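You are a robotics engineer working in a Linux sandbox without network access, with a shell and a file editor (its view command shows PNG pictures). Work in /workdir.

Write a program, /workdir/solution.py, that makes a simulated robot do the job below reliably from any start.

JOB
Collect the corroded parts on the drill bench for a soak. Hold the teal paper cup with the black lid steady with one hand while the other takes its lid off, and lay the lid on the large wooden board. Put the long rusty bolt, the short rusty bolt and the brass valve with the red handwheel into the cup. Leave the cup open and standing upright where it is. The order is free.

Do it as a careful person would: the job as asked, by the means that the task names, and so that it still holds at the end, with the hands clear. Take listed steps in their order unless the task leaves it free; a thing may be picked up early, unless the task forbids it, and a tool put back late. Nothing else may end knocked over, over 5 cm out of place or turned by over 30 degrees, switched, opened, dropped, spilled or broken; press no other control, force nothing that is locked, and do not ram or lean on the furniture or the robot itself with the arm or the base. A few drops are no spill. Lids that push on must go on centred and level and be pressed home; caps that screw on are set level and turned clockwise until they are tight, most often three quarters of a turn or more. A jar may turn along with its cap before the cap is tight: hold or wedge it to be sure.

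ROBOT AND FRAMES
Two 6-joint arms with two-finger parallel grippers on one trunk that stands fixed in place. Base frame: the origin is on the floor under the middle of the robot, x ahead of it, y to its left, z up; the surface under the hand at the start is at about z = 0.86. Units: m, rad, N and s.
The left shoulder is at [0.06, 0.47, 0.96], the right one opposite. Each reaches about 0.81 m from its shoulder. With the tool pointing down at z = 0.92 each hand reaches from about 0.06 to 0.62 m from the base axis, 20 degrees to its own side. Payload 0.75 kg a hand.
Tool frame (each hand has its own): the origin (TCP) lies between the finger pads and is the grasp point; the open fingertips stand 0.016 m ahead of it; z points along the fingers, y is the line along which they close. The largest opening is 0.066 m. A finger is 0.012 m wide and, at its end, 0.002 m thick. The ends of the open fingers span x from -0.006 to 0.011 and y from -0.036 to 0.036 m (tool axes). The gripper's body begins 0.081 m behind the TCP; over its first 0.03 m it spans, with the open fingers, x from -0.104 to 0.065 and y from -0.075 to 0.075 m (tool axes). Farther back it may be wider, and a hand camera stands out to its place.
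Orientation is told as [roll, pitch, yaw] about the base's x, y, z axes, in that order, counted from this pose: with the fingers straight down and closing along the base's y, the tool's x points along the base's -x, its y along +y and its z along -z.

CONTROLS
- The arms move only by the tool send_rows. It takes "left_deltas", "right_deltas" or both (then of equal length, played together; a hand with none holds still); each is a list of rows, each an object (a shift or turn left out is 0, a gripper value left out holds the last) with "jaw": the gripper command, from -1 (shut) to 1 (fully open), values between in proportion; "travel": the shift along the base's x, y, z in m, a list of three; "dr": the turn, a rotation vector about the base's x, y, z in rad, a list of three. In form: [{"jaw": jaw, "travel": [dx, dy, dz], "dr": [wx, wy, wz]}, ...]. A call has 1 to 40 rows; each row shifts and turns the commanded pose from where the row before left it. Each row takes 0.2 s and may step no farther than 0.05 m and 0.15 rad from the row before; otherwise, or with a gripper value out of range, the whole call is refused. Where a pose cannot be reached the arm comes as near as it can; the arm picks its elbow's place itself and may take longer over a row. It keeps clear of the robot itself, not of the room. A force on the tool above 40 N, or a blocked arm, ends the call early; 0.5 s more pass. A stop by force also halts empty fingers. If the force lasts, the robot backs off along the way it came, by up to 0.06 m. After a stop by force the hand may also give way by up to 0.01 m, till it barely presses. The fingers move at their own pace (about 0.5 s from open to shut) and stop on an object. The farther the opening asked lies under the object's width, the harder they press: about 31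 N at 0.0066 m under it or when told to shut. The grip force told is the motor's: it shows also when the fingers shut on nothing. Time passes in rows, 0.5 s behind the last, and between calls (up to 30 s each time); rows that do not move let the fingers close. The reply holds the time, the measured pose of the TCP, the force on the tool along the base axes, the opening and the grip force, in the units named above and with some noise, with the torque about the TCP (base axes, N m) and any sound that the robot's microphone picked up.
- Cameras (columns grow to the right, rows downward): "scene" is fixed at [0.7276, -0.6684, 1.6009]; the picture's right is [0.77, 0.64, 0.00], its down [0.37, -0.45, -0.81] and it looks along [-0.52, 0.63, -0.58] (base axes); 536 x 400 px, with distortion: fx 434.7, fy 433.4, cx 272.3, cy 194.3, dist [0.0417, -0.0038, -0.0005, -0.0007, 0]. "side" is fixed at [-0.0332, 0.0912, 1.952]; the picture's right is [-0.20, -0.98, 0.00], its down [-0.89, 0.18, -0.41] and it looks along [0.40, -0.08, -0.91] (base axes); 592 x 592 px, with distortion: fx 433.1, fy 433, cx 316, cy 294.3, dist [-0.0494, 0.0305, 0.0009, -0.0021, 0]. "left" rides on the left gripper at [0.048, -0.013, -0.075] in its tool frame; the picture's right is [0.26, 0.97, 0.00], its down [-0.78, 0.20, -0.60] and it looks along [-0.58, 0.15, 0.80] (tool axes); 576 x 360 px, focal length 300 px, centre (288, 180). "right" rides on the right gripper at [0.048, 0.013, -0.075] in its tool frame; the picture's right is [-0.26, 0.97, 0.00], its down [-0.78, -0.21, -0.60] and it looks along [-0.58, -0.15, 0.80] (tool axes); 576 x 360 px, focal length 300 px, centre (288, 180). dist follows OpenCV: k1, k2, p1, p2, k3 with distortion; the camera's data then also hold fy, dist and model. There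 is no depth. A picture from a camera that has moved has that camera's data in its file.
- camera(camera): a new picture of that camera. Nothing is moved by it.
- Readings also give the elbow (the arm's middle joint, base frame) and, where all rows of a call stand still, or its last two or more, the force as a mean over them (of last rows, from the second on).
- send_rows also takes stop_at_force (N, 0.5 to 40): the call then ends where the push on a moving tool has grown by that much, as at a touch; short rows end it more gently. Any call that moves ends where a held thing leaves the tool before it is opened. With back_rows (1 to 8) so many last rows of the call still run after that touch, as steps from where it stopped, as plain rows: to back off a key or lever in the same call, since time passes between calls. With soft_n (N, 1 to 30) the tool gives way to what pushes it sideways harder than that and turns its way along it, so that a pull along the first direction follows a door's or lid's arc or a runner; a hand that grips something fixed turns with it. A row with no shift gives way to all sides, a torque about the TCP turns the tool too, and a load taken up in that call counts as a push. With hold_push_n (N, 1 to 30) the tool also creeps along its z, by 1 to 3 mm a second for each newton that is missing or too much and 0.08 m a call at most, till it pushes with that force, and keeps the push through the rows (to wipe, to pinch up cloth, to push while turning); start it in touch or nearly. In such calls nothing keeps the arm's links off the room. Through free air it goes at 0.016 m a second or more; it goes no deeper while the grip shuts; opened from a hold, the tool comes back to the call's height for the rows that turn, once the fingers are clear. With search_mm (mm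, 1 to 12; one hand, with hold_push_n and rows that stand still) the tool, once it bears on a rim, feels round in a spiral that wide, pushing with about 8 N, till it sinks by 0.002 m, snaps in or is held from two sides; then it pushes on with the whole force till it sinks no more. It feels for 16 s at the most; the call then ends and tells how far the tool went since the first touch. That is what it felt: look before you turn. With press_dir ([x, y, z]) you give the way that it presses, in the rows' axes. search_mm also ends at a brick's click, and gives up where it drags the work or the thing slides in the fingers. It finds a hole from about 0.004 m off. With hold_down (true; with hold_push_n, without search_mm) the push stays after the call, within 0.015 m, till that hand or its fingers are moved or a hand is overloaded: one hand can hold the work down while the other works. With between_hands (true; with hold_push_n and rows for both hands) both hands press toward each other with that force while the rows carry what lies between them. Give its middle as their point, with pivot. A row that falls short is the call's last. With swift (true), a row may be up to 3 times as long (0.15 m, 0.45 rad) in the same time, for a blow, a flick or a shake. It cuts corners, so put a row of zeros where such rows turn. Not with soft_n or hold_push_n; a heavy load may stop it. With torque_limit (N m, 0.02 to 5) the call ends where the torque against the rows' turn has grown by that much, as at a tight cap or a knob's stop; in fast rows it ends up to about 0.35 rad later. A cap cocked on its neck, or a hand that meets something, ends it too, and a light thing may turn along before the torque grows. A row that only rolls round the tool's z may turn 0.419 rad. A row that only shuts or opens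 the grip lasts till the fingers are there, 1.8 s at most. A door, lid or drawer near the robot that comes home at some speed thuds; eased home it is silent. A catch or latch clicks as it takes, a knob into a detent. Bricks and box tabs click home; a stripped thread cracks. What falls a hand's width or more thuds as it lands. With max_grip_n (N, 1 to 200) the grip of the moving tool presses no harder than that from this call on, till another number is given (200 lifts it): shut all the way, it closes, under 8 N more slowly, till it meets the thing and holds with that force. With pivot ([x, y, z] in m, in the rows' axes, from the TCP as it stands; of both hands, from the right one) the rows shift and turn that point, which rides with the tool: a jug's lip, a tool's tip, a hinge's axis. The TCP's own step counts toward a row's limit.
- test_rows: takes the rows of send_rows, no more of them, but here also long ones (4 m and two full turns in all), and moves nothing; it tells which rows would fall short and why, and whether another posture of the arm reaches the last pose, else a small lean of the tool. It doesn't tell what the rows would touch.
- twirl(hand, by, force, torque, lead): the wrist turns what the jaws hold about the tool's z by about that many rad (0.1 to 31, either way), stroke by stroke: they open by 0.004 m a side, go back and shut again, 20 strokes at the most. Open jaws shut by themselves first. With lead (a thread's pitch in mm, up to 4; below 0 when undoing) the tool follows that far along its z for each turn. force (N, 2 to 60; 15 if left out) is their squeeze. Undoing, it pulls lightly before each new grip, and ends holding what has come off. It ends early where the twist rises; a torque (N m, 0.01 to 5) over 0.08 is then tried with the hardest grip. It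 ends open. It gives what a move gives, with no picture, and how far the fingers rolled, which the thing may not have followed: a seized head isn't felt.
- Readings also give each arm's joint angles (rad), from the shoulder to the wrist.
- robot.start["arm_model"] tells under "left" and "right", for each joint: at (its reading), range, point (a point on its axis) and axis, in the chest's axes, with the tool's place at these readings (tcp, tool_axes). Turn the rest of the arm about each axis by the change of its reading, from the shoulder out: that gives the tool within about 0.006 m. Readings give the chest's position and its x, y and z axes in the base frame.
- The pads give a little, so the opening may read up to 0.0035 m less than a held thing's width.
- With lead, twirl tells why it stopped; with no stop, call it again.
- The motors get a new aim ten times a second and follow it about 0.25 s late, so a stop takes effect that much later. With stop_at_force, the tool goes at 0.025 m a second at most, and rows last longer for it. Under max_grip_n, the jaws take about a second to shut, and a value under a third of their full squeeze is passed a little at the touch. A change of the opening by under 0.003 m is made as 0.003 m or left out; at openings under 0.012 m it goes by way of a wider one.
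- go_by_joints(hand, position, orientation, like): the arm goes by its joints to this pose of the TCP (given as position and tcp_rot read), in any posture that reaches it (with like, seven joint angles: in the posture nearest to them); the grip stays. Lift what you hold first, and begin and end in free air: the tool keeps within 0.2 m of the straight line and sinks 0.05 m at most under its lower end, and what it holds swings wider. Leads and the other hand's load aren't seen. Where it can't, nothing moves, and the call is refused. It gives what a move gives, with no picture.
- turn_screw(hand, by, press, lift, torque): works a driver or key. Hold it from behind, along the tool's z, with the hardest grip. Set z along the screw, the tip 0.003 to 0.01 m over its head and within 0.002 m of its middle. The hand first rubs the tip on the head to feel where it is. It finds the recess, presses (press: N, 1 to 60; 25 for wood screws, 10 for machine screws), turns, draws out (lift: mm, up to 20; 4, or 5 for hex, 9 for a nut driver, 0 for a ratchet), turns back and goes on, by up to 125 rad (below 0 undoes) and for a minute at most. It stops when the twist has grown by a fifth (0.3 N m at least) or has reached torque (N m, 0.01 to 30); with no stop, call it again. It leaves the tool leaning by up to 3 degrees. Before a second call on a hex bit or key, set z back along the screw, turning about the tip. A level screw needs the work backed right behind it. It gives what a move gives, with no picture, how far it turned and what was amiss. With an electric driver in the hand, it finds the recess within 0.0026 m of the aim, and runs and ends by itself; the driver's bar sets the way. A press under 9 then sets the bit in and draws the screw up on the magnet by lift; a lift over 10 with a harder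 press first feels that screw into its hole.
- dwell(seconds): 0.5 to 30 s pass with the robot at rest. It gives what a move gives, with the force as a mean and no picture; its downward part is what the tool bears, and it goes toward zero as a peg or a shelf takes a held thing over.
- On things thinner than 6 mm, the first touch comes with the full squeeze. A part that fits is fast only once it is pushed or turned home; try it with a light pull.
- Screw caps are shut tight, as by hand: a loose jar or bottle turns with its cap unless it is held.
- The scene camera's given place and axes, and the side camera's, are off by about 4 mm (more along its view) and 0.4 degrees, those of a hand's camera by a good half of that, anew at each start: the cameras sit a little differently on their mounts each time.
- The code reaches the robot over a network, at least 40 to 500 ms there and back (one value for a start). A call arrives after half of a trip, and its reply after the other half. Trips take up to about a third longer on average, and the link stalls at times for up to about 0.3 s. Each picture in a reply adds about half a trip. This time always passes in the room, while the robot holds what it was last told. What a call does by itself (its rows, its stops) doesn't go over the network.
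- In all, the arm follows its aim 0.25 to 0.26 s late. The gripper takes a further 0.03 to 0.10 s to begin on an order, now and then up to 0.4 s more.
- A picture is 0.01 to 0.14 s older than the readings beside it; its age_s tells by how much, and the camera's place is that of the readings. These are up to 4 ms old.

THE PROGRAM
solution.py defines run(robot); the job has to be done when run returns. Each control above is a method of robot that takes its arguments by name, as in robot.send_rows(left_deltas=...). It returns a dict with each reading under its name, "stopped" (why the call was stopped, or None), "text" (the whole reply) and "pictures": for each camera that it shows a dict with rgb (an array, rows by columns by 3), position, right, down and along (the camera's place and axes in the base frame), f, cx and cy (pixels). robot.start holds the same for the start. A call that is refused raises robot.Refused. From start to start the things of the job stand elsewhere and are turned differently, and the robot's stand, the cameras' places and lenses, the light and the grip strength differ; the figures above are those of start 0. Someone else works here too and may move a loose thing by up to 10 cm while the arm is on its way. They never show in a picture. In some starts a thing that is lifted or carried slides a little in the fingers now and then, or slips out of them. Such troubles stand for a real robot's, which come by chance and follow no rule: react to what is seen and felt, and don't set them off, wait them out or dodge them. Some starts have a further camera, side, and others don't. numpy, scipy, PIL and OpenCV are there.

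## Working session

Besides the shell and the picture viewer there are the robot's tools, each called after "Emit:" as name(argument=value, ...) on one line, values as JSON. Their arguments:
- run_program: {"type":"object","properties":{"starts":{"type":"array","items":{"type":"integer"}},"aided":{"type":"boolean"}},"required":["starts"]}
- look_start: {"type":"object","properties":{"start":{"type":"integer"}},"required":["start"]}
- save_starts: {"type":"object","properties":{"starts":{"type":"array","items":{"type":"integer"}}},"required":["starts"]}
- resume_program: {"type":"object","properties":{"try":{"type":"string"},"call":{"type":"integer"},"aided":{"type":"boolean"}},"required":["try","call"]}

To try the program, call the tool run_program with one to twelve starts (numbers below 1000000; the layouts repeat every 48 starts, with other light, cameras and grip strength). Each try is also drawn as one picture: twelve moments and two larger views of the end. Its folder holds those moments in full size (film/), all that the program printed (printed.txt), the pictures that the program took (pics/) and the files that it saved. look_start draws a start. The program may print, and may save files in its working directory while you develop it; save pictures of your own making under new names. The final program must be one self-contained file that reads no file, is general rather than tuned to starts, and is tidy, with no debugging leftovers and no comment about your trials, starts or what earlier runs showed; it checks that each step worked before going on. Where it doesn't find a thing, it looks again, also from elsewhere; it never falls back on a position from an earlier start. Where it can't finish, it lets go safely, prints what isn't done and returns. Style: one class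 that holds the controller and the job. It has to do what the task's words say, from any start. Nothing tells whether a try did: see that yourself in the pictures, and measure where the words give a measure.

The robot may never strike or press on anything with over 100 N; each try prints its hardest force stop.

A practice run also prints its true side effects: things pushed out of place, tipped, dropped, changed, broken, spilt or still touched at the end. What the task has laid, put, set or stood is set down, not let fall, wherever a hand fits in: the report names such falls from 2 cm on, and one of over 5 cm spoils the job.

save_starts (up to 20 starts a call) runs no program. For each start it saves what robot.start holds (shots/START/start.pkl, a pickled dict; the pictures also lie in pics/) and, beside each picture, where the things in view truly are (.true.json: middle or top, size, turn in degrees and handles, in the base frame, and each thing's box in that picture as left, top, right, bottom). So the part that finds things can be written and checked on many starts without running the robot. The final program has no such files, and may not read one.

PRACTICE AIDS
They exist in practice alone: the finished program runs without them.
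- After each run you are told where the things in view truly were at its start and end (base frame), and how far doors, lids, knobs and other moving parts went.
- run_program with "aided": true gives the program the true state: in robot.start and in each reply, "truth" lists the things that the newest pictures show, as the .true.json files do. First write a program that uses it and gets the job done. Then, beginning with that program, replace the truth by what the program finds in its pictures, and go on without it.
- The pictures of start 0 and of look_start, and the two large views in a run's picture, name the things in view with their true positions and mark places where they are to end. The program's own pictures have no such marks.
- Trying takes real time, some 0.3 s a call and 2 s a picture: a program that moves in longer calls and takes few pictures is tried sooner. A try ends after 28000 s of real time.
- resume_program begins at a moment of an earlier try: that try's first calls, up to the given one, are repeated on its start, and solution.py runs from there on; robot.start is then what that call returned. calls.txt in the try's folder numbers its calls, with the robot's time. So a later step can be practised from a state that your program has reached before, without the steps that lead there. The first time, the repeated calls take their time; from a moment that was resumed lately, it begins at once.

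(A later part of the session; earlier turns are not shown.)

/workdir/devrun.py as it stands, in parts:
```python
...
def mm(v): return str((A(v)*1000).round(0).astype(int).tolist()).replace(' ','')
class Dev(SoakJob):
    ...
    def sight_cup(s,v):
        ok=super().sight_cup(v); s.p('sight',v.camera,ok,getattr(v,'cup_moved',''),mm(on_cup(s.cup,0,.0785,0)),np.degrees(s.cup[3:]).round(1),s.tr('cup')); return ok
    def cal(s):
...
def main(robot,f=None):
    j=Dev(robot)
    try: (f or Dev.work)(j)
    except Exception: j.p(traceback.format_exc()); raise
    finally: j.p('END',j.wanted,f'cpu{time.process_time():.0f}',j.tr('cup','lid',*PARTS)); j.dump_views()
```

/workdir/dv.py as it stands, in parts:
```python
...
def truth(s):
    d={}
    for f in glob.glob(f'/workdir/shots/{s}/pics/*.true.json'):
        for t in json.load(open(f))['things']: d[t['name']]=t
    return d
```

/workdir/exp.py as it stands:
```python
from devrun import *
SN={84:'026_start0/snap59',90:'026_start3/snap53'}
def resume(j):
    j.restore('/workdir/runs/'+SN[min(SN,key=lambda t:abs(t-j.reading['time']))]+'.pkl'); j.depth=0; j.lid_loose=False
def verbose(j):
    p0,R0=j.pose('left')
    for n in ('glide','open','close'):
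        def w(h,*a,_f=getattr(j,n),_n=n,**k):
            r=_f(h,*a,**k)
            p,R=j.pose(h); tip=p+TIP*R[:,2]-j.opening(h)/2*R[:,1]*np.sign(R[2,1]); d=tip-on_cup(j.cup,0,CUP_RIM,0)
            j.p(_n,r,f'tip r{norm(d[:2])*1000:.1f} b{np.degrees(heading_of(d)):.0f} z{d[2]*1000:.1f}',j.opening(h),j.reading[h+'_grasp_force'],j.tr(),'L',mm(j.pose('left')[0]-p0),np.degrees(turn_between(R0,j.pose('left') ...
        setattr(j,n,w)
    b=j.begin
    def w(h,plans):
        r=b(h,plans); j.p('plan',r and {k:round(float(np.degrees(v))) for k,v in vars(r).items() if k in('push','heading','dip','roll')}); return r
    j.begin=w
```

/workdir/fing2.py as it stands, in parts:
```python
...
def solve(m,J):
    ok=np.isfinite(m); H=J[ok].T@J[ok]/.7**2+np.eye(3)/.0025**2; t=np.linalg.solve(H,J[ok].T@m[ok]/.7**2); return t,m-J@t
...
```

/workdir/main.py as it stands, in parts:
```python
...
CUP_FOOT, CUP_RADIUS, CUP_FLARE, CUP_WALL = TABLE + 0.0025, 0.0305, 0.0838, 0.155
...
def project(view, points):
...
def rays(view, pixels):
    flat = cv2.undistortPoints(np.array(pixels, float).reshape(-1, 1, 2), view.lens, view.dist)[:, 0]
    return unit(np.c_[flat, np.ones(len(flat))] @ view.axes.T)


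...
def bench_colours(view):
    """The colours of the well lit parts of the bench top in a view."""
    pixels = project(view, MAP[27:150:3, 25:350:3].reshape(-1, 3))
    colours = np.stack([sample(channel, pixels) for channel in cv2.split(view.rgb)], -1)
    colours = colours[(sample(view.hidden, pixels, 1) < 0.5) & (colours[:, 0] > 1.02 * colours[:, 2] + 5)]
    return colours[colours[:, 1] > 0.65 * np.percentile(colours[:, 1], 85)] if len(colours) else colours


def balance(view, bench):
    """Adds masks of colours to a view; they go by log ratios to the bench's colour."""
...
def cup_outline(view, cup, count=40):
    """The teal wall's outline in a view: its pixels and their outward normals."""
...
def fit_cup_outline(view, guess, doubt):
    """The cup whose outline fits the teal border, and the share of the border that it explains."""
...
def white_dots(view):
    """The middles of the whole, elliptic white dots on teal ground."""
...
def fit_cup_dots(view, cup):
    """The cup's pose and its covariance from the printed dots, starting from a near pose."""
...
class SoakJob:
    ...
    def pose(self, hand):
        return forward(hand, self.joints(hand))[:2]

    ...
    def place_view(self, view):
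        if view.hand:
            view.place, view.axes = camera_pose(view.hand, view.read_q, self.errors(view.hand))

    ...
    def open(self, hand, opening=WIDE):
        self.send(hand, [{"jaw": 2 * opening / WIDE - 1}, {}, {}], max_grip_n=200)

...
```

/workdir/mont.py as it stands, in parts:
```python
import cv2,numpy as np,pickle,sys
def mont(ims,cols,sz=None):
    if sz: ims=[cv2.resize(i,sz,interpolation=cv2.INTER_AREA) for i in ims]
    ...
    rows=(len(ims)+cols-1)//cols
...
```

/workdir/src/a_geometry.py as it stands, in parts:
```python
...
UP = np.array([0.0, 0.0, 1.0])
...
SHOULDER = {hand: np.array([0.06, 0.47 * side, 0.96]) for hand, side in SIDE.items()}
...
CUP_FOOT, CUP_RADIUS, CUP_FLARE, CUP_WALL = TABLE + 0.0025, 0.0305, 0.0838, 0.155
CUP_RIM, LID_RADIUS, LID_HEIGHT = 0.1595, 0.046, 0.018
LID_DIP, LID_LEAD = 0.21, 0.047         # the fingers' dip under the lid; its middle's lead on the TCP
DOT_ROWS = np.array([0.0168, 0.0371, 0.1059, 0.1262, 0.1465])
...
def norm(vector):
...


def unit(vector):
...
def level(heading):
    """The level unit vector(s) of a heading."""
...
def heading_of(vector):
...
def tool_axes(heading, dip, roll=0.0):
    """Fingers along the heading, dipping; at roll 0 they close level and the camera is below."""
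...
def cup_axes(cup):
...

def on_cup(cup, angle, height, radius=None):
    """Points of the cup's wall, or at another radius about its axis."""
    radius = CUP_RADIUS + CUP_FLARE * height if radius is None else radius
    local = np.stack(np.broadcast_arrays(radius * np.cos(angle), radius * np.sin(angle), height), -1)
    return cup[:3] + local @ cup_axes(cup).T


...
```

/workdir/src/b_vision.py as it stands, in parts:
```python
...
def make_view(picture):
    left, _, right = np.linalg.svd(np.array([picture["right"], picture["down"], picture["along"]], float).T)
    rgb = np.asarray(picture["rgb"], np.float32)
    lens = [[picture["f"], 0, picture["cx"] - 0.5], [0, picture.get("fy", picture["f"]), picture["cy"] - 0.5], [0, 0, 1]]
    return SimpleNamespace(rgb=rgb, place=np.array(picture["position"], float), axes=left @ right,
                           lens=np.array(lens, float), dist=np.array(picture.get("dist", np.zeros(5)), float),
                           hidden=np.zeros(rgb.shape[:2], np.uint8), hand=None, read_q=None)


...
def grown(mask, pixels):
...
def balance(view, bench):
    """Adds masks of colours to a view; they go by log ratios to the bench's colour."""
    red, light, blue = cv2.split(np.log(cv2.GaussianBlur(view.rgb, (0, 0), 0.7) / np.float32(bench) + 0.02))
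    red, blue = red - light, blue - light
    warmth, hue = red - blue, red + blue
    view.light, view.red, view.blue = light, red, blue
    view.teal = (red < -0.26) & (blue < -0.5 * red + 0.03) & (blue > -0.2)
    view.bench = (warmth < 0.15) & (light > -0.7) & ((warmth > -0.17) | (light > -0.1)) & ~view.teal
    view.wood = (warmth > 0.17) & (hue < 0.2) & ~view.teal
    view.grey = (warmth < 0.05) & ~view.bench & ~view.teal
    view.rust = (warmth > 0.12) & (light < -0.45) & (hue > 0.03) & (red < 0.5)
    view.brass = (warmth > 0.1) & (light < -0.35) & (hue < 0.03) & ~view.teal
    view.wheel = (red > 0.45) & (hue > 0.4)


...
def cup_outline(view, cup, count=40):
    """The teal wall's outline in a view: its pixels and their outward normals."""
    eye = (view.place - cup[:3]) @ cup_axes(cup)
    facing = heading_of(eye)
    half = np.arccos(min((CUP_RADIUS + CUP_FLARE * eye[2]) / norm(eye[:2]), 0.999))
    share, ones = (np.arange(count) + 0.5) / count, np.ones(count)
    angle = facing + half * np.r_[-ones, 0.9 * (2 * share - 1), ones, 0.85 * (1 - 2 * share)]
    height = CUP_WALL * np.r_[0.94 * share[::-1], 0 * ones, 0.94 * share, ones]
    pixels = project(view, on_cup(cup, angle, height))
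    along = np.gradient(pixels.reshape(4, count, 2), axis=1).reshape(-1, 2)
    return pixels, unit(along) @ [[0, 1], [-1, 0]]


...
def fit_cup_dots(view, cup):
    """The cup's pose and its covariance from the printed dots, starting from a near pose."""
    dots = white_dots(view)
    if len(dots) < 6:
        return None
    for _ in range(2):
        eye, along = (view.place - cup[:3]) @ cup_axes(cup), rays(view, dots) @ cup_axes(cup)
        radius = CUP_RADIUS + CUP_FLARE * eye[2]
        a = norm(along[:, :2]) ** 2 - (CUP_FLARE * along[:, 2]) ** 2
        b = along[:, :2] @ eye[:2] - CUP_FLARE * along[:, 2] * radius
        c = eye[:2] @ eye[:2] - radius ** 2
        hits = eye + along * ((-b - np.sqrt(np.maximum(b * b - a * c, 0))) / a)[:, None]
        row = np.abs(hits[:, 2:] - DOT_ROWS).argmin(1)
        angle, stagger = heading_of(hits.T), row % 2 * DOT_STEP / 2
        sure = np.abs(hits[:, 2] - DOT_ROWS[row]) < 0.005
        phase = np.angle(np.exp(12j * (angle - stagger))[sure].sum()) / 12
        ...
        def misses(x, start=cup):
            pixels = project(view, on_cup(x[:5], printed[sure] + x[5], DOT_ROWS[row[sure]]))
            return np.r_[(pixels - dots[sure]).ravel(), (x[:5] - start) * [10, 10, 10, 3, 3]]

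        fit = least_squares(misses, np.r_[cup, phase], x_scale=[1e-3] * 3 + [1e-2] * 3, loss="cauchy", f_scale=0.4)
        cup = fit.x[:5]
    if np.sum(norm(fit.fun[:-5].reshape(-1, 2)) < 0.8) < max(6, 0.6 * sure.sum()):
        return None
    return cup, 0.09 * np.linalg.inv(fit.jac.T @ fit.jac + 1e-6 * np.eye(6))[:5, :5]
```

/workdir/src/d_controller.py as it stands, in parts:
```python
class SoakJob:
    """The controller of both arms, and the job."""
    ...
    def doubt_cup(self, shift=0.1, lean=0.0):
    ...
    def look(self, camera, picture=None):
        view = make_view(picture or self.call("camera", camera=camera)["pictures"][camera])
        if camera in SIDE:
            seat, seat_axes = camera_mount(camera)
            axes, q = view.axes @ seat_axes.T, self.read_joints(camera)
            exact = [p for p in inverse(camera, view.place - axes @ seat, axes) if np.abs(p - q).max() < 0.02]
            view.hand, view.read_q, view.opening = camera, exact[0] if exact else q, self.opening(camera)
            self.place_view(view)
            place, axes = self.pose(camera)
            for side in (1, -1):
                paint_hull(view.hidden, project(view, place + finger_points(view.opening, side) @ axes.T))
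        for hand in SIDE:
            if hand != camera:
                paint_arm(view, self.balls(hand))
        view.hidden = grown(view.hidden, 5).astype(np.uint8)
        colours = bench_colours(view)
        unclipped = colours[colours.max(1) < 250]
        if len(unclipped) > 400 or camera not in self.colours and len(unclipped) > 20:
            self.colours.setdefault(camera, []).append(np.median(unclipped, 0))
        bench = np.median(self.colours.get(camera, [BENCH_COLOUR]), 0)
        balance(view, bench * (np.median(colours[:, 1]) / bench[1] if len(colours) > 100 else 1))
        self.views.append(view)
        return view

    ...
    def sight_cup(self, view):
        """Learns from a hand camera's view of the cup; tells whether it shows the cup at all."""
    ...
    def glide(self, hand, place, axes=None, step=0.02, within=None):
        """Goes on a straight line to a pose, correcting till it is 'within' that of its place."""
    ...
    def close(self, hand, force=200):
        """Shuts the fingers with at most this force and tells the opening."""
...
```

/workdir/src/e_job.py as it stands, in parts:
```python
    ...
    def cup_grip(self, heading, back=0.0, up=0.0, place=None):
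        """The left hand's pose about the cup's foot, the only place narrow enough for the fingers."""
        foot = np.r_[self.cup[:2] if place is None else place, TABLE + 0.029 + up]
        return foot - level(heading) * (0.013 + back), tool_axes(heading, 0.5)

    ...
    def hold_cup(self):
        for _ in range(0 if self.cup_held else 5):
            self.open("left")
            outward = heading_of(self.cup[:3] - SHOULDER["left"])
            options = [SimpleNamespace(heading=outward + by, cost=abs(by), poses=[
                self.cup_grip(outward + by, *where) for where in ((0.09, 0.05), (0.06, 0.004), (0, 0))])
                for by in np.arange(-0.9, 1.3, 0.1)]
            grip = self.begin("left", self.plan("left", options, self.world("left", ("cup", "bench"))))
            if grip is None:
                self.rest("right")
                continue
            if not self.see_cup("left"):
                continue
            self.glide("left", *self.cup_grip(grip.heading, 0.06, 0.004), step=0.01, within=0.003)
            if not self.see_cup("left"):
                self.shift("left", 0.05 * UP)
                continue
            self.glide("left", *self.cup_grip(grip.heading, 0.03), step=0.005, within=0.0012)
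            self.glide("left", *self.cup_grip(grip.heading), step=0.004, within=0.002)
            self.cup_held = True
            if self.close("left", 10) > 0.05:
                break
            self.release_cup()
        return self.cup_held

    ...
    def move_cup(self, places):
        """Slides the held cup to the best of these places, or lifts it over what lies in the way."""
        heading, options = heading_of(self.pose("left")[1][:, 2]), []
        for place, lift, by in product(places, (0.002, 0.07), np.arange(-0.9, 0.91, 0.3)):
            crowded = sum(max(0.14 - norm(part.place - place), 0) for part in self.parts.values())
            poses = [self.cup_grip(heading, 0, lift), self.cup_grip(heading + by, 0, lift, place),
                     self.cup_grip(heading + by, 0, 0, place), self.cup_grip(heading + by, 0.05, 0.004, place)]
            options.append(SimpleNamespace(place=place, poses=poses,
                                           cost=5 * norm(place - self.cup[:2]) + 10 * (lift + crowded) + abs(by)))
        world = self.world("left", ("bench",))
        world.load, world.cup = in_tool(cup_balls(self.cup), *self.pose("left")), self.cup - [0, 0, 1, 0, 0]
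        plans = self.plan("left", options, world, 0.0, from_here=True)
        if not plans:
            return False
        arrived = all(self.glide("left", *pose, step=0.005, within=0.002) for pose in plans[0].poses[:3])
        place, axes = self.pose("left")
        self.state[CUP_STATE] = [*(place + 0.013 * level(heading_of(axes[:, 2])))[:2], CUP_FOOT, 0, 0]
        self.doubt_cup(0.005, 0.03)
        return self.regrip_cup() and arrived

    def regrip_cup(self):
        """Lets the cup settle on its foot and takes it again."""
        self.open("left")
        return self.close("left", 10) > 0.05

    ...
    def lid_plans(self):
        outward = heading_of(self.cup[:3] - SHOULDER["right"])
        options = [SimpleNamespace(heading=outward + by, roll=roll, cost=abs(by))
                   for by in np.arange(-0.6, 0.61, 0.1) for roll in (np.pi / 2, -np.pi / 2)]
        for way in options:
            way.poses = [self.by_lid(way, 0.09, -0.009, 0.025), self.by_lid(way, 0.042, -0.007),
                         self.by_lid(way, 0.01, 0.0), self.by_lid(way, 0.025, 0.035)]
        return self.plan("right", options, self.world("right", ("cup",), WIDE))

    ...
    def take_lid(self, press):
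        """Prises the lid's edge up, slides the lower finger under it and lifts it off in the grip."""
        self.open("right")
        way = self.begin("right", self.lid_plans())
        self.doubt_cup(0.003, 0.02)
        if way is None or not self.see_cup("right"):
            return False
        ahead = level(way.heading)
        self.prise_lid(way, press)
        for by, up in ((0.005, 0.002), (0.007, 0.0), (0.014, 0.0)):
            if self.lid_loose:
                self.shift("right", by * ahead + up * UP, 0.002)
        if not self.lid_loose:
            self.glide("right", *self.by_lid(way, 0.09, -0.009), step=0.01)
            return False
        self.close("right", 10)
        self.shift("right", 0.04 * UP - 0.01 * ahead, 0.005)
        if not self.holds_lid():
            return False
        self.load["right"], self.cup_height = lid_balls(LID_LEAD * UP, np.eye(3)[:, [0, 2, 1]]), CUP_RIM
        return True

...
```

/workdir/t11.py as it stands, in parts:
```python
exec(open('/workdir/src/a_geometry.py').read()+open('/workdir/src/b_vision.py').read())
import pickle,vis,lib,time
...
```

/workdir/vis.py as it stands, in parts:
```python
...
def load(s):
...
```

```bash
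cd /workdir && cat > t23.py <<'E'
from devrun import *
from mont import mont
import os; os.chdir('/tmp')
run,snap=sys.argv[1:3]
vs=pickle.load(open(f'/workdir/runs/{run}/views.pkl','rb')); cols=pickle.load(open(f'/workdir/runs/{run}/colours.pkl','rb'))
ims=[]
for d in vs:
    if d['camera']!='right' or d['n']<int(sys.argv[3]): continue
    j=Dev.__new__(Dev); vars(j).update(pickle.load(open(f'/workdir/runs/{snap}.pkl','rb')))
    v=SimpleNamespace(**d); v.rgb=v.rgb.astype(np.float32); j.place_view(v)
    b=bench_colours(v); bench=np.median(cols['right'],0)
    balance(v,bench*(np.median(b[:,1])/bench[1] if len(b)>100 else 1))
    cup=j.cup
    rough,share=fit_cup_outline(v,cup,[.03,.03,.03,.08,.08])
    dots=white_dots(v)
    fit=rough is not None and fit_cup_dots(v,rough)
    fit2=fit_cup_dots(v,cup)
    print(v.n,np.degrees(v.read_q).round(0),'cup',cup,'rough',rough,len(dots),'\n  fit',fit and (fit[0],np.sqrt(np.diag(fit[1]))),'direct',fit2 and fit2[0])
    im=v.rgb.astype(np.uint8).copy()
    for p in dots: cv2.circle(im,tuple(int(x) for x in p),2,(255,0,0),-1)
    for p in cup_outline(v,cup)[0]: cv2.circle(im,tuple(int(x) for x in p),1,(255,255,0),-1)
    ims.append(im[...,::-1])
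cv2.imwrite('/workdir/view/c.png',mont(ims[:9],3))
E
python t23.py 030_start3 026_start3/snap53 0; python t23.py 026_start3 026_start3/snap53 20 | head -16;python t23.py 030_start3 026_start3/snap53 0 >/dev/null
```

```text
57 [ 45.  -1. 127. -53. -34. -47.] cup [ 0.3197  0.0352  0.862  -0.0001  0.0004] rough [0.3173 0.0423 0.859  0.02   0.0216] 12 
  fit None direct None
61 [ 41.  -2. 124. -83. -24. -31.] cup [ 0.3197  0.0352  0.862  -0.0001  0.0004] rough [0.3157 0.0362 0.8603 0.013  0.0247] 16 
  fit None direct None
63 [  49.   -3.  112. -149.  -23.   32.] cup [ 0.3197  0.0352  0.862  -0.0001  0.0004] rough None 16 
  fit False direct [ 0.3227  0.0377  0.8541 -0.0072  0.0405]
23 [31. 30. 75. 60. 96. -8.] cup [ 0.3197  0.0352  0.862  -0.0001  0.0004] rough [ 0.3184  0.0388  0.8599  0.001  -0.0032] 16 
  fit (array([ 0.3198,  0.0353,  0.8622,  0.0006, -0.0006]), array([0.0002, 0.0002, 0.0004, 0.0012, 0.0028])) direct [ 0.3198  0.0353  0.8622  0.0006 -0.0006]
28 [ 87.   3. 118. -71.  35. 149.] cup [ 0.3197  0.0352  0.862  -0.0001  0.0004] rough [ 0.3205  0.0358  0.8625 -0.0153 -0.0065] 18 
  fit (array([ 0.3195,  0.0352,  0.8621, -0.0057, -0.0018]), array([0.0002, 0.0002, 0.0002, 0.0037, 0.0016])) direct [ 0.3195  0.0352  0.8621 -0.0057 -0.0018]
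32 [  49.   -3.  111. -150.  -23.   33.] cup [ 0.3197  0.0352  0.862  -0.0001  0.0004] rough [ 0.3177  0.0429  0.8642  0.0056 -0.0549] 14 
  fit (array([ 0.3198,  0.0354,  0.8623, -0.0001, -0.001 ]), array([0.0003, 0.0003, 0.0005, 0.0015, 0.003 ])) direct [ 0.3198  0.0354  0.8623 -0.0001 -0.001 ]
34 [  50.    0.  103. -158.  -51.  139.] cup [ 0.3197  0.0352  0.862  -0.0001  0.0004] rough [0.3203 0.0378 0.8598 0.0024 0.0054] 17 
  fit (array([ 0.32  ,  0.0348,  0.8618, -0.0007, -0.0006]), array([0.0002, 0.0003, 0.0003, 0.0012, 0.0033])) direct [ 0.32    0.0348  0.8618 -0.0007 -0.0006]
39 [  20.   -4.   94. -154.  -71.  -76.] cup [ 0.3197  0.0352  0.862  -0.0001  0.0004] rough None 0 
  fit False direct None
41 [  23.   11.   80. -143.  -52.  -71.] cup [ 0.3197  0.0352  0.862  -0.0001  0.0004] rough [ 0.3101  0.0476  0.8472  0.0157 -0.0138] 6 
  fit (array([ 0.3195,  0.0368,  0.8627, -0.0022, -0.0047]), array([0.0013, 0.0016, 0.0026, 0.0114, 0.0132])) direct [ 0.3195  0.0368  0.8627 -0.0022 -0.0047]
57 [ 50.  -3. 129. -46. -32. -52.] cup [ 0.3197  0.0352  0.862  -0.0001  0.0004] rough None 9 
  fit False direct [0.3238 0.0344 0.8616 0.0025 0.0126]
61 [ 41.  -2. 125. -82. -24. -32.] cup [ 0.3197  0.0352  0.862  -0.0001  0.0004] rough [0.3167 0.0357 0.86   0.0091 0.0168] 11 
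  fit (array([ 0.3246,  0.0343,  0.8604, -0.0021,  0.0337]), array([0.0005, 0.0008, 0.0006, 0.0029, 0.0086])) direct None
```

View /workdir/view/c.png

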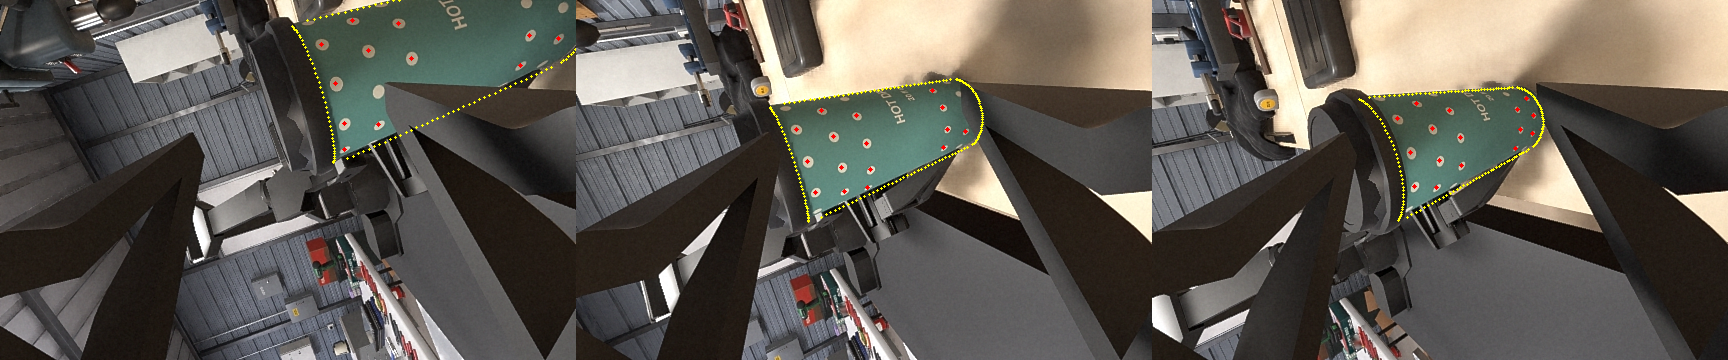

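```bash
cd /workdir && cat > t24.py <<'E'
from devrun import *
from mont import mont
import os; os.chdir('/tmp')
def get(run,n,snap):
    vs=pickle.load(open(f'/workdir/runs/{run}/views.pkl','rb')); cols=pickle.load(open(f'/workdir/runs/{run}/colours.pkl','rb'))
    d=[d for d in vs if d['n']==n][0]
    j=Dev.__new__(Dev); vars(j).update(pickle.load(open(f'/workdir/runs/{snap}.pkl','rb')))
    v=SimpleNamespace(**d); v.rgb=v.rgb.astype(np.float32); j.place_view(v)
    b=bench_colours(v); bench=np.median(cols[v.camera],0)
    balance(v,bench*(np.median(b[:,1])/bench[1] if len(b)>100 else 1)); return v,j
ims=[]
for run,n in (('026_start3',32),('030_start3',63)):
    v,j=get(run,n,'026_start3/snap53')
    im=cv2.resize(v.rgb.astype(np.uint8)[60:260,150:430],None,fx=3,fy=3,interpolation=cv2.INTER_CUBIC)
    for p in cup_outline(v,j.cup)[0]: cv2.circle(im,tuple(int(x) for x in (p-[150,60]+.5)*3),1,(255,255,0),-1)
    ims.append(im[...,::-1])
    cup=j.cup; dots=white_dots(v)
    eye, along = (view:=v).place - cup[:3], rays(v, dots)
    radius = CUP_RADIUS + CUP_FLARE * eye[2]
    a = norm(along[:, :2]) ** 2 - (CUP_FLARE * along[:, 2]) ** 2
    b = along[:, :2] @ eye[:2] - CUP_FLARE * along[:, 2] * radius
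    c = eye[:2] @ eye[:2] - radius ** 2
    hits = eye + along * ((-b - np.sqrt(np.maximum(b * b - a * c, 0))) / a)[:, None]
    print(sorted((round(h[2]*1000,1),round(np.degrees(heading_of(h)))) for h in hits))
cv2.imwrite('/workdir/view/c.png',mont(ims,2))
E
python t24.py | sed 's/np.float64//g'
```

```text
[((17.4), -113), ((37.8), -98), ((37.8), -69), ((106.2), -54), ((106.3), -113), ((106.4), -83), ((126.2), -129), ((126.3), -38), ((126.7), -99), ((126.7), -69), ((146.8), -113), ((146.8), -54), ((146.9), -84), ((211.2), -142)]
[((11.4), -48), ((13.9), -78), ((17.1), -105), ((33.3), -64), ((35.9), -92), ((40.2), -117), ((102.6), -49), ((104.3), -78), ((106.4), -105), ((122.8), -34), ((124.1), -64), ((125.6), -92), ((128.3), -118), ((144.3), -50), ((145.3), -79), ((147.0), -106)]
```

View /workdir/view/c.png

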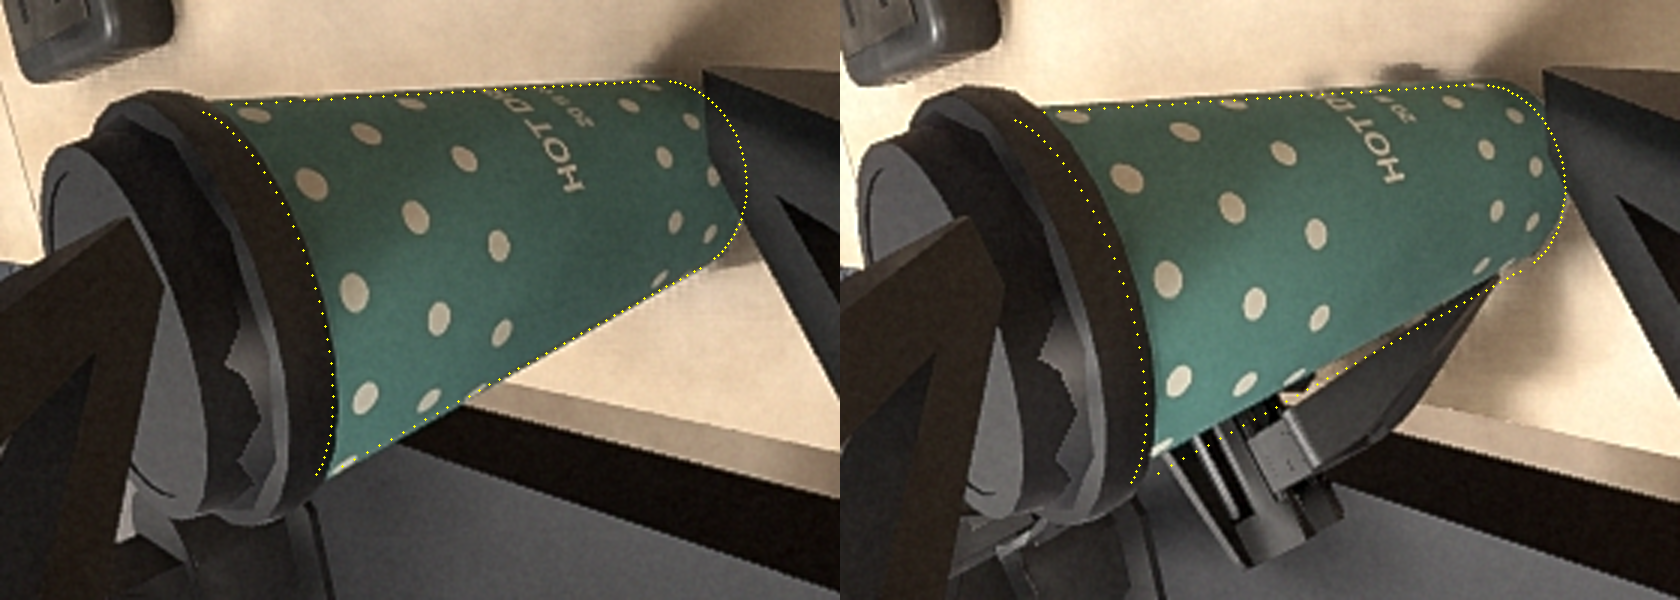

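```bash
cd /workdir && cat > t25.py <<'E'
exec(open('/workdir/t24.py').read().split('ims=[]')[0])
def fit(v,j,free):
    cup=j.cup; dots=white_dots(v); close=j.pose('left')[1][:,1]*[1,1,0]; close=unit(close); across=np.cross(UP,close)
    def pts(x,ang,h):
        p=on_cup(x[:5],ang,h)-x[:3]
        return x[:3]+p+np.outer(p@close,close)*x[6]+np.outer(p@across,across)*x[7]+np.outer(p[:,2],UP)*x[8]
    ang=(np.arange(12)[:,None]*DOT_STEP+np.arange(5)%2*DOT_STEP/2).ravel(); h=np.tile(DOT_ROWS,12)
    best=None
    for ph in np.arange(0,DOT_STEP,DOT_STEP/6):
        x=np.r_[cup,ph,-.06,.02,0]
        for it in range(3):
            P=pts(x,ang+x[5],h); front=(level(ang+x[5])*unit(v.place-P)).sum(1)>.1
            D,I=cKDTree(project(v,P[front])).query(dots); a,hh=ang[front][I],h[front][I]; ok=D<(25,8,3)[it]
            if ok.sum()<6: break
            f=least_squares(lambda y:np.r_[(project(v,pts(y,a[ok]+y[5],hh[ok]))-dots[ok]).ravel(),(y[:5]-cup)*[10,10,10,3,3],(y[6:]-[-.06,0,0])*free],x,x_scale=[1e-3]*3+[1e-2]*6,loss='cauchy',f_scale=(3,1,.4)[it]); x=f.x
        else:
            e=norm(f.fun[:-8].reshape(-1,2)); sc=(e<.8).sum()-e.mean()
            if best is None or sc>best[0]: best=(sc,x,e)
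    return best
for run,snap,ns in (('030_start3','026_start3/snap53',(57,61,63)),('026_start3','026_start3/snap53',(32,57,61,63,65,74)),('029_start0','026_start0/snap59',(63,)),('027_start0','026_start0/snap59',(63,)),('028_start3','026_start3/snap53',(59,))):
    for n in ns:
        v,j=get(run,n,snap); b=fit(v,j,A([1,1,300]))
        print(run,n,b and (mm(b[1][:3]-j.cup[:3]),np.degrees(b[1][3:5]).round(1),b[1][6:].round(3),len(b[2]),np.median(b[2]).round(2)))
E
python t25.py
```

```text
030_start3 57 ('[2,-1,1]', array([-0.1,  0.1]), array([-0.068, -0.008,  0.   ]), 12, np.float64(0.18))
030_start3 61 ('[2,-1,1]', array([-0.1,  0.2]), array([-0.071, -0.005,  0.   ]), 16, np.float64(0.16))
030_start3 63 ('[3,-2,0]', array([ 0.1, -0. ]), array([-0.07 , -0.022,  0.   ]), 16, np.float64(0.11))
026_start3 32 ('[0,0,0]', array([ 0.1, -0.1]), array([ 0.005, -0.02 , -0.   ]), 13, np.float64(0.1))
026_start3 57 ('[1,-1,1]', array([-0.2,  0. ]), array([-0.079, -0.007,  0.   ]), 9, np.float64(0.13))
026_start3 61 ('[2,-1,1]', array([-0.1,  0.2]), array([-0.073, -0.009,  0.   ]), 11, np.float64(0.08))
026_start3 63 ('[2,-2,0]', array([0.1, 0.1]), array([-0.069, -0.015,  0.   ]), 12, np.float64(0.14))
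026_start3 65 ('[2,-2,0]', array([0. , 0.2]), array([-0.067, -0.008,  0.   ]), 18, np.float64(0.13))
026_start3 74 ('[3,-3,0]', array([0. , 0.4]), array([-0.08 ,  0.008,  0.   ]), 13, np.float64(0.16))
029_start0 63 ('[2,-3,0]', array([-0.1,  0.2]), array([-0.078,  0.007,  0.   ]), 15, np.float64(0.21))
027_start0 63 ('[2,-3,0]', array([-0. , -0.1]), array([-0.089,  0.001,  0.   ]), 13, np.float64(0.17))
028_start3 59 ('[2,-2,0]', array([-0.4,  0.1]), array([-0.089,  0.006, -0.   ]), 12, np.float64(0.13))
```

```bash
cd /workdir && python - <<'E'
s=open('src/a_geometry.py').read()
s=s.replace('''def on_cup(cup, angle, height, radius=None):
    """Points of the cup's wall, or at another radius about its axis."""
    radius = CUP_RADIUS + CUP_FLARE * height if radius is None else radius
    local = np.stack(np.broadcast_arrays(radius * np.cos(angle), radius * np.sin(angle), height), -1)
    return cup[:3] + local @ cup_axes(cup).T
''','''def cup_frame(cup, squash):
    """The cup's axes as a grip flattens them; the squash is its direction, as long as its share."""
    return (np.eye(3) - np.outer(squash, unit(squash))) @ cup_axes(cup)


def on_cup(cup, angle, height, radius=None, squash=0 * UP):
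    """Points of the cup's wall, or at another radius about its axis."""
    radius = CUP_RADIUS + CUP_FLARE * height if radius is None else radius
    local = np.stack(np.broadcast_arrays(radius * np.cos(angle), radius * np.sin(angle), height), -1)
    return cup[:3] + local @ cup_frame(cup, squash).T
''')
s=s.replace("CUP_RIM, LID_RADIUS, LID_HEIGHT =","CUP_GRIP, CUP_SQUASH = 14, 0.1          # the force that the cup is held with, and how it flattens it\nCUP_RIM, LID_RADIUS, LID_HEIGHT =")
open('src/a_geometry.py','w').write(s)
s=open('src/b_vision.py').read()
s=s.replace("hand=None, read_q=None)","hand=None, read_q=None, squash=0 * UP)")
s=s.replace('''    eye = (view.place - cup[:3]) @ cup_axes(cup)
    facing''','''    eye = np.linalg.solve(cup_frame(cup, view.squash), view.place - cup[:3])
    facing''')
s=s.replace("pixels = project(view, on_cup(cup, angle, height))","pixels = project(view, on_cup(cup, angle, height, squash=view.squash))")
s=s.replace('''    for _ in range(2):
        eye, along = (view.place - cup[:3]) @ cup_axes(cup), rays(view, dots) @ cup_axes(cup)
''','''    flattened = 1.0
    for _ in range(3):
        to_cup = np.linalg.inv(cup_frame(cup, flattened * view.squash)).T
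        eye, along = (view.place - cup[:3]) @ to_cup, rays(view, dots) @ to_cup
''')
s=s.replace('''            pixels = project(view, on_cup(x[:5], printed[sure] + x[5], DOT_ROWS[row[sure]]))
            return np.r_[(pixels - dots[sure]).ravel(), (x[:5] - start) * [10, 10, 10, 3, 3]]

        fit = least_squares(misses, np.r_[cup, phase], x_scale=[1e-3] * 3 + [1e-2] * 3, loss="cauchy", f_scale=0.4)
        cup = fit.x[:5]
    if np.sum(norm(fit.fun[:-5].reshape(-1, 2)) < 0.8) < max(6, 0.6 * sure.sum()):
        return None
    return cup, 0.09 * np.linalg.inv(fit.jac.T @ fit.jac + 1e-6 * np.eye(6))[:5, :5]''','''            points = on_cup(x[:5], printed[sure] + x[5], DOT_ROWS[row[sure]], squash=x[6] * view.squash)
            return np.r_[(project(view, points) - dots[sure]).ravel(), (x[:5] - start) * [10, 10, 10, 3, 3], x[6] - 1]

        fit = least_squares(misses, np.r_[cup, phase, flattened], x_scale=[1e-3] * 3 + [1e-2] * 3 + [0.1],
                            loss="cauchy", f_scale=0.4)
        cup, flattened = fit.x[:5], fit.x[6]
    if np.sum(norm(fit.fun[:-6].reshape(-1, 2)) < 0.8) < max(6, 0.7 * sure.sum()):
        return None
    view.flattened = flattened
    return cup, 0.09 * np.linalg.inv(fit.jac.T @ fit.jac + 1e-6 * np.eye(7))[:5, :5]''')
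s=s.replace("view.teal = (red < -0.26)","view.teal = (red < -0.24)")
open('src/b_vision.py','w').write(s)
s=open('src/d_controller.py').read()
s=s.replace('''        view.hidden = grown(view.hidden, 5).astype(np.uint8)
''','''        view.hidden = grown(view.hidden, 5).astype(np.uint8)
        view.squash = self.cup_held * CUP_SQUASH * unit(self.pose("left")[1][:, 1] * [1, 1, 0])
''')
open('src/d_controller.py','w').write(s)
s=open('src/e_job.py').read()
s=s.replace('''TABLE + 0.029 + up]
        return foot - level(heading) * (0.013 + back), tool_axes(heading, 0.5)''','''TABLE + 0.028 + up]
        return foot - level(heading) * (0.005 + back), tool_axes(heading, 0.47)''')
s=s.replace('''            options = [SimpleNamespace(heading=outward + by, cost=abs(by), poses=[
                self.cup_grip(outward + by, *where) for where in ((0.09, 0.05), (0.06, 0.004), (0, 0))])
                for by in np.arange(-0.9, 1.3, 0.1)]''','''            square = heading_of(self.cup[:3] - SHOULDER["right"]) - np.pi / 2
            options = [SimpleNamespace(heading=heading, cost=0.3 * abs(heading - outward) + abs(heading - square), poses=[
                self.cup_grip(heading, *where) for where in ((0.1, 0.05), (0.07, 0.004), (0, 0))])
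                for heading in outward + np.arange(-0.9, 1.3, 0.1)]''')
s=s.replace("self.cup_grip(grip.heading, 0.06, 0.004), step=0.01","self.cup_grip(grip.heading, 0.07, 0.004), step=0.01")
s=s.replace('''            self.glide("left", *self.cup_grip(grip.heading, 0.03), step=0.005, within=0.0012)
            self.glide("left", *self.cup_grip(grip.heading), step=0.004, within=0.002)
            self.cup_held = True
            if self.close("left", 10) > 0.05:
                break''','''            self.glide("left", *self.cup_grip(grip.heading, 0.035), step=0.005, within=0.0012)
            self.glide("left", *self.cup_grip(grip.heading, 0.008), step=0.004, within=0.002)
            self.close("left", 8)
            self.open("left")
            self.glide("left", *self.cup_grip(grip.heading, -0.002), step=0.002)
            self.cup_held = True
            if self.close("left", CUP_GRIP) > 0.05:
                break''')
s=s.replace("place + 0.013 * level","place + 0.005 * level").replace('return self.close("left", 10) > 0.05','return self.close("left", CUP_GRIP) > 0.05')
s=s.replace('''        options = [SimpleNamespace(heading=outward + by, roll=roll, cost=abs(by))
                   for by in np.arange(-0.6, 0.61, 0.1) for roll in (np.pi / 2, -np.pi / 2)]''','''        holding = self.pose("left")[1][:, 2]
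        options = [SimpleNamespace(heading=heading, roll=roll, cost=0.5 * abs(heading - outward) + abs(level(heading) @ holding))
                   for heading in outward + np.arange(-0.6, 0.61, 0.1) for roll in (np.pi / 2, -np.pi / 2)]''')
s=s.replace("((0.005, 0.002), (0.007, 0.0), (0.014, 0.0))","((0.005, 0.003), (0.007, 0.001), (0.012, 0.002))")
open('src/e_job.py','w').write(s)
s=open('devrun.py').read()
s=s.replace("getattr(v,'cup_moved',''),mm","getattr(v,'cup_moved',''),round(getattr(v,'flattened',0),2),mm")
open('devrun.py','w').write(s)
s=open('exp.py').read()
s=s.replace("SN={84:'026_start0/snap59',90:'026_start3/snap53'}","SN={84:'026_start0/snap59',90:'026_start3/snap53',66.5:'026_start0/prep',68.3:'026_start3/prep'}")
open('exp.py','w').write(s)
E
grep -E "^ *(48|41)\b" runs/026_start0/calls.txt runs/026_start3/calls.txt | cut -c1-150
cat > t26.py <<'E'
exec(open('/workdir/t24.py').read().split('ims=[]')[0])
for run,snap,ns in (('030_start3','026_start3/snap53',(57,61,63)),('026_start3','026_start3/snap53',(57,61,63,65,70,74,77,90)),('029_start0','026_start0/snap59',(63,)),('026_start0','026_start0/snap59',(63,83,100,117)),('027_start0','026_start0/snap59',(63,)),('028_start3','026_start3/snap53',(59,))):
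    for n in ns:
        v,j=get(run,n,snap); v.squash=.08*unit(j.pose('left')[1][:,1]*[1,1,0]); c=j.cup; j.doubt_cup(.003,.02)
        t=time.time(); ok=SoakJob.sight_cup(j,v); print(run,n,ok,getattr(v,'cup_moved',0),round(getattr(v,'flattened',0),2),mm(j.cup[:3]-c[:3]),np.degrees(j.cup[3:]).round(1),v.truth['cup']['tilt'],round(time.time()-t,1))
E
python t26.py
cat > solution.py <<'E'
import sys; sys.path.insert(0,'/workdir')
from exp import *
def f(j):
    resume(j); verbose(j)
    j.hold_cup()
    j.take_lid(0)
    j.regrip_cup()
def run(robot): main(robot,f)
E
```

```text
runs/026_start0/calls.txt:41 59.8 s go_by_joints
runs/026_start0/calls.txt:48 66.8 s camera
runs/026_start3/calls.txt:41 68.8 s camera
runs/026_start3/calls.txt:48 80.9 s send_rows
030_start3 57 True False 0.86 [1,-1,0] [-0.1  0.3] 0 0.1
030_start3 61 True False 0.9 [2,-1,0] [-0.1  0.3] 0 0.1
030_start3 63 True False 0.87 [2,-2,0] [-0.   0.1] 0 0.1
026_start3 57 True False 1.0 [1,-2,0] [-0.2  0.2] 0 0.1
026_start3 61 True False 0.91 [2,-1,0] [-0.1  0.3] 0 0.2
026_start3 63 True False 0.85 [2,-1,0] [0.  0.1] 0 0.1
026_start3 65 True False 0.85 [2,-2,0] [0.  0.2] 0 0.1
026_start3 70 True False 1.09 [2,-2,0] [-0.2  0. ] 0 0.1
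026_start3 74 True False 0.95 [3,-2,0] [-0.   0.1] 0 0.1
026_start3 77 True False 1.15 [2,-2,0] [-0.2  0. ] 0 0.1
026_start3 90 True False 1.1 [2,-3,1] [1.9 2.9] 3 0.1
029_start0 63 True False 1.09 [2,-3,0] [-0.3 -0. ] 0 0.1
026_start0 63 True False 0.95 [2,-3,0] [-0.3 -0.1] 0 0.1
026_start0 83 True True 0.95 [4,-7,1] [0.9 4.6] 5 0.1
026_start0 100 True True 0.99 [4,-8,3] [1.9 5.2] 5 0.1
026_start0 117 True True 0.88 [4,-9,3] [0.9 6.5] 6 0.1
027_start0 63 True False 1.07 [2,-3,0] [-0.1 -0.1] 0 0.1
028_start3 59 True False 1.1 [2,-2,0] [-0.6  0. ] 0 0.1
```

Emit:
resume_program(try="026_start0", call=48, aided=true)

```text
start 0: the program crashed; ended at 82 s after 9 calls; force stops 0; side effects: none; picture: runs/031_start0/film.png
truly, at the start (base frame, m): paper coffee cup middle [0.369, 0.18, 0.941], turned -114.0 degrees; long rusty bolt middle [0.371, -0.006, 0.868], turned -19.0 degrees; short rusty bolt middle [0.361, -0.186, 0.868], turned -65.0 degrees; tarnished brass valve middle [0.513, -0.227, 0.888], turned -69.0 degrees; drill vise screw middle [0.453, 0.455, 1.07], turned to -0.0 degrees (shut 0.0, open 2520.0); drill vise jaw middle [0.53, 0.455, 1.069], slid to -0.0 (shut 0.0, open 0.028); drill press switch middle [0.52, 0.455, 1.331], turned to -0.0 degrees (shut 0.0, open 50.0); drill press chuck middle [0.585, 0.455, 1.212], turned to 0.0 degrees (shut 0.0, open 360.0); drill press table middle [0.59, 0.455, 1.041], slid to 0.06 (shut 0.0, open 0.08); drill press quill middle [0.585, 0.455, 1.303], slid to -0.0 (shut 0.0, open 0.07); cup lid middle [0.369, 0.18, 1.032], turned -114.0 degrees; drill press feed lever middle [0.62, 0.369, 1.33], turned to -0.0 degrees (shut 0.0, open 160.0); pine block middle [0.59, -0.4, 0.875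], turned 0.0 degrees; table crank middle [0.72, 0.383, 1.068], turned to -0.0 degrees (shut -2160.0, open 720.0)
truly, at the end (base frame, m): paper coffee cup middle [0.369, 0.18, 0.941], turned -114.0 degrees; long rusty bolt middle [0.371, -0.006, 0.868], turned -19.0 degrees; short rusty bolt middle [0.361, -0.186, 0.868], turned -65.0 degrees; tarnished brass valve middle [0.513, -0.227, 0.888], turned -69.0 degrees; drill vise screw middle [0.453, 0.455, 1.07], turned to -0.0 degrees (shut 0.0, open 2520.0); drill press switch middle [0.52, 0.455, 1.331], turned to -0.0 degrees (shut 0.0, open 50.0); drill vise jaw middle [0.53, 0.455, 1.069], slid to -0.0 (shut 0.0, open 0.028); cup lid middle [0.369, 0.18, 1.032], turned -114.0 degrees; drill press chuck middle [0.585, 0.455, 1.212], turned to 0.0 degrees (shut 0.0, open 360.0); drill press quill middle [0.585, 0.455, 1.303], slid to -0.0 (shut 0.0, open 0.07); drill press table middle [0.59, 0.455, 1.041], slid to 0.06 (shut 0.0, open 0.08); drill press feed lever middle [0.62, 0.369, 1.33], turned to -0.0 degrees (shut 0.0, open 160.0)
truly, parts that move: drill vise screw turns from 0 (shut) to 2520 (open) degrees: -0 at the start, -0 to -0 on the way, -0 at the end; drill vise jaw slides from 0 (shut) to 28 (open) mm: -0 at the start, -0 to -0 on the way, -0 at the end; drill press switch turns from 0 (shut) to 50 (open) degrees: -0 at the start, -0 to -0 on the way, -0 at the end; drill press chuck turns from 0 (shut) to 360 (open) degrees: 0 at the start, 0 to 0 on the way, 0 at the end; drill press table slides from 0 (shut) to 80 (open) mm: 60 at the start, 60 to 60 on the way, 60 at the end; drill press quill slides from 0 (shut) to 70 (open) mm: -0 at the start, -0 to -0 on the way, -0 at the end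; drill press feed lever turns from 0 (shut) to 160 (open) degrees: -0 at the start, -0 to -0 on the way, -0 at the end; table crank turns from -2160 (shut) to 720 (open) degrees: -0 at the start, -0 to -0 on the way, -0 at the end
Traceback (most recent call last):
  File "solution.py", line 8, in run
    def run(robot): main(robot,f)
                    ~~~~^^^^^^^^^
  File "/workdir/devrun.py", line 79, in main
    try: (f or Dev.work)(j)
         ~~~~~~~~~~~~~~~^^^
  File "solution.py", line 5, in f
    j.hold_cup()
    ~~~~~~~~~~^^
  File "/workdir/devrun.py", line 59, in g
    if n in('hold_cup','bring_cup_in_reach','open_cup','collect') and s.n>n0: s.dump(f'snap{s.n}')
                                                                              ~~~~~~^^^^^^^^^^^^^^
  File "/workdir/devrun.py", line 37, in dump
    pickle.dump(d,open(name+'.pkl','wb'))
    ~~~~~~~~~~~^^^^^^^^^^^^^^^^^^^^^^^^^^
AttributeError: Can't get local object 'verbose.<locals>.w'
```

Emit:
resume_program(try="026_start3", call=41, aided=true)

```text
start 3: the program crashed; ended at 85 s after 9 calls; force stops 0; side effects: none; picture: runs/032_start3/film.png
truly, at the start (base frame, m): paper coffee cup middle [0.325, 0.034, 0.941], turned 58.0 degrees; long rusty bolt middle [0.397, -0.165, 0.868], turned 163.0 degrees; short rusty bolt middle [0.436, -0.261, 0.868], turned -69.0 degrees; tarnished brass valve middle [0.299, -0.414, 0.888], turned 77.0 degrees; drill vise screw middle [0.403, 0.455, 1.07], turned to -0.0 degrees (shut 0.0, open 2520.0); drill vise jaw middle [0.48, 0.455, 1.069], slid to -0.0 (shut 0.0, open 0.028); drill press chuck middle [0.535, 0.455, 1.212], turned to 0.0 degrees (shut 0.0, open 360.0); drill press switch middle [0.47, 0.455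, 1.331], turned to -0.0 degrees (shut 0.0, open 50.0); drill press table middle [0.54, 0.455, 1.041], slid to 0.06 (shut 0.0, open 0.08); drill press quill middle [0.535, 0.455, 1.303], slid to -0.0 (shut 0.0, open 0.07); cup lid middle [0.325, 0.034, 1.032], turned 58.0 degrees; drill press feed lever middle [0.57, 0.369, 1.33], turned to -0.0 degrees (shut 0.0, open 160.0); table crank middle [0.67, 0.383, 1.068], turned to -0.0 degrees (shut -2160.0, open 720.0)
truly, at the end (base frame, m): paper coffee cup middle [0.325, 0.034, 0.941], turned 58.0 degrees; long rusty bolt middle [0.397, -0.165, 0.868], turned 163.0 degrees; short rusty bolt middle [0.436, -0.261, 0.868], turned -69.0 degrees; tarnished brass valve middle [0.299, -0.414, 0.888], turned 77.0 degrees; drill vise screw middle [0.403, 0.455, 1.07], turned to -0.0 degrees (shut 0.0, open 2520.0); drill press switch middle [0.47, 0.455, 1.331], turned to -0.0 degrees (shut 0.0, open 50.0); drill vise jaw middle [0.48, 0.455, 1.069], slid to -0.0 (shut 0.0, open 0.028); drill press chuck middle [0.535, 0.455, 1.212], turned to 0.0 degrees (shut 0.0, open 360.0); drill press quill middle [0.535, 0.455, 1.303], slid to -0.0 (shut 0.0, open 0.07); drill press table middle [0.54, 0.455, 1.041], slid to 0.06 (shut 0.0, open 0.08); drill press feed lever middle [0.57, 0.369, 1.33], turned to -0.0 degrees (shut 0.0, open 160.0); pine block middle [0.5, -0.439, 0.875], turned 0.0 degrees
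truly, parts that move: drill vise screw turns from 0 (shut) to 2520 (open) degrees: -0 at the start, -0 to -0 on the way, -0 at the end; drill vise jaw slides from 0 (shut) to 28 (open) mm: -0 at the start, -0 to -0 on the way, -0 at the end; drill press chuck turns from 0 (shut) to 360 (open) degrees: 0 at the start, 0 to 0 on the way, 0 at the end; drill press switch turns from 0 (shut) to 50 (open) degrees: -0 at the start, -0 to -0 on the way, -0 at the end; drill press table slides from 0 (shut) to 80 (open) mm: 60 at the start, 60 to 60 on the way, 60 at the end; drill press quill slides from 0 (shut) to 70 (open) mm: -0 at the start, -0 to -0 on the way, -0 at the end; drill press feed lever turns from 0 (shut) to 160 (open) degrees: -0 at the start, -0 to -0 on the way, -0 at the end; table crank turns from -2160 (shut) to 720 (open) degrees: -0 at the start, -0 to -0 on the way, -0 at the end
Traceback (most recent call last):
  File "solution.py", line 8, in run
    def run(robot): main(robot,f)
                    ~~~~^^^^^^^^^
  File "/workdir/devrun.py", line 79, in main
    try: (f or Dev.work)(j)
         ~~~~~~~~~~~~~~~^^^
  File "solution.py", line 5, in f
    j.hold_cup()
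    ~~~~~~~~~~^^
  File "/workdir/devrun.py", line 59, in g
    if n in('hold_cup','bring_cup_in_reach','open_cup','collect') and s.n>n0: s.dump(f'snap{s.n}')
                                                                              ~~~~~~^^^^^^^^^^^^^^
  File "/workdir/devrun.py", line 37, in dump
    pickle.dump(d,open(name+'.pkl','wb'))
    ~~~~~~~~~~~^^^^^^^^^^^^^^^^^^^^^^^^^^
AttributeError: Can't get local object 'verbose.<locals>.w'
```

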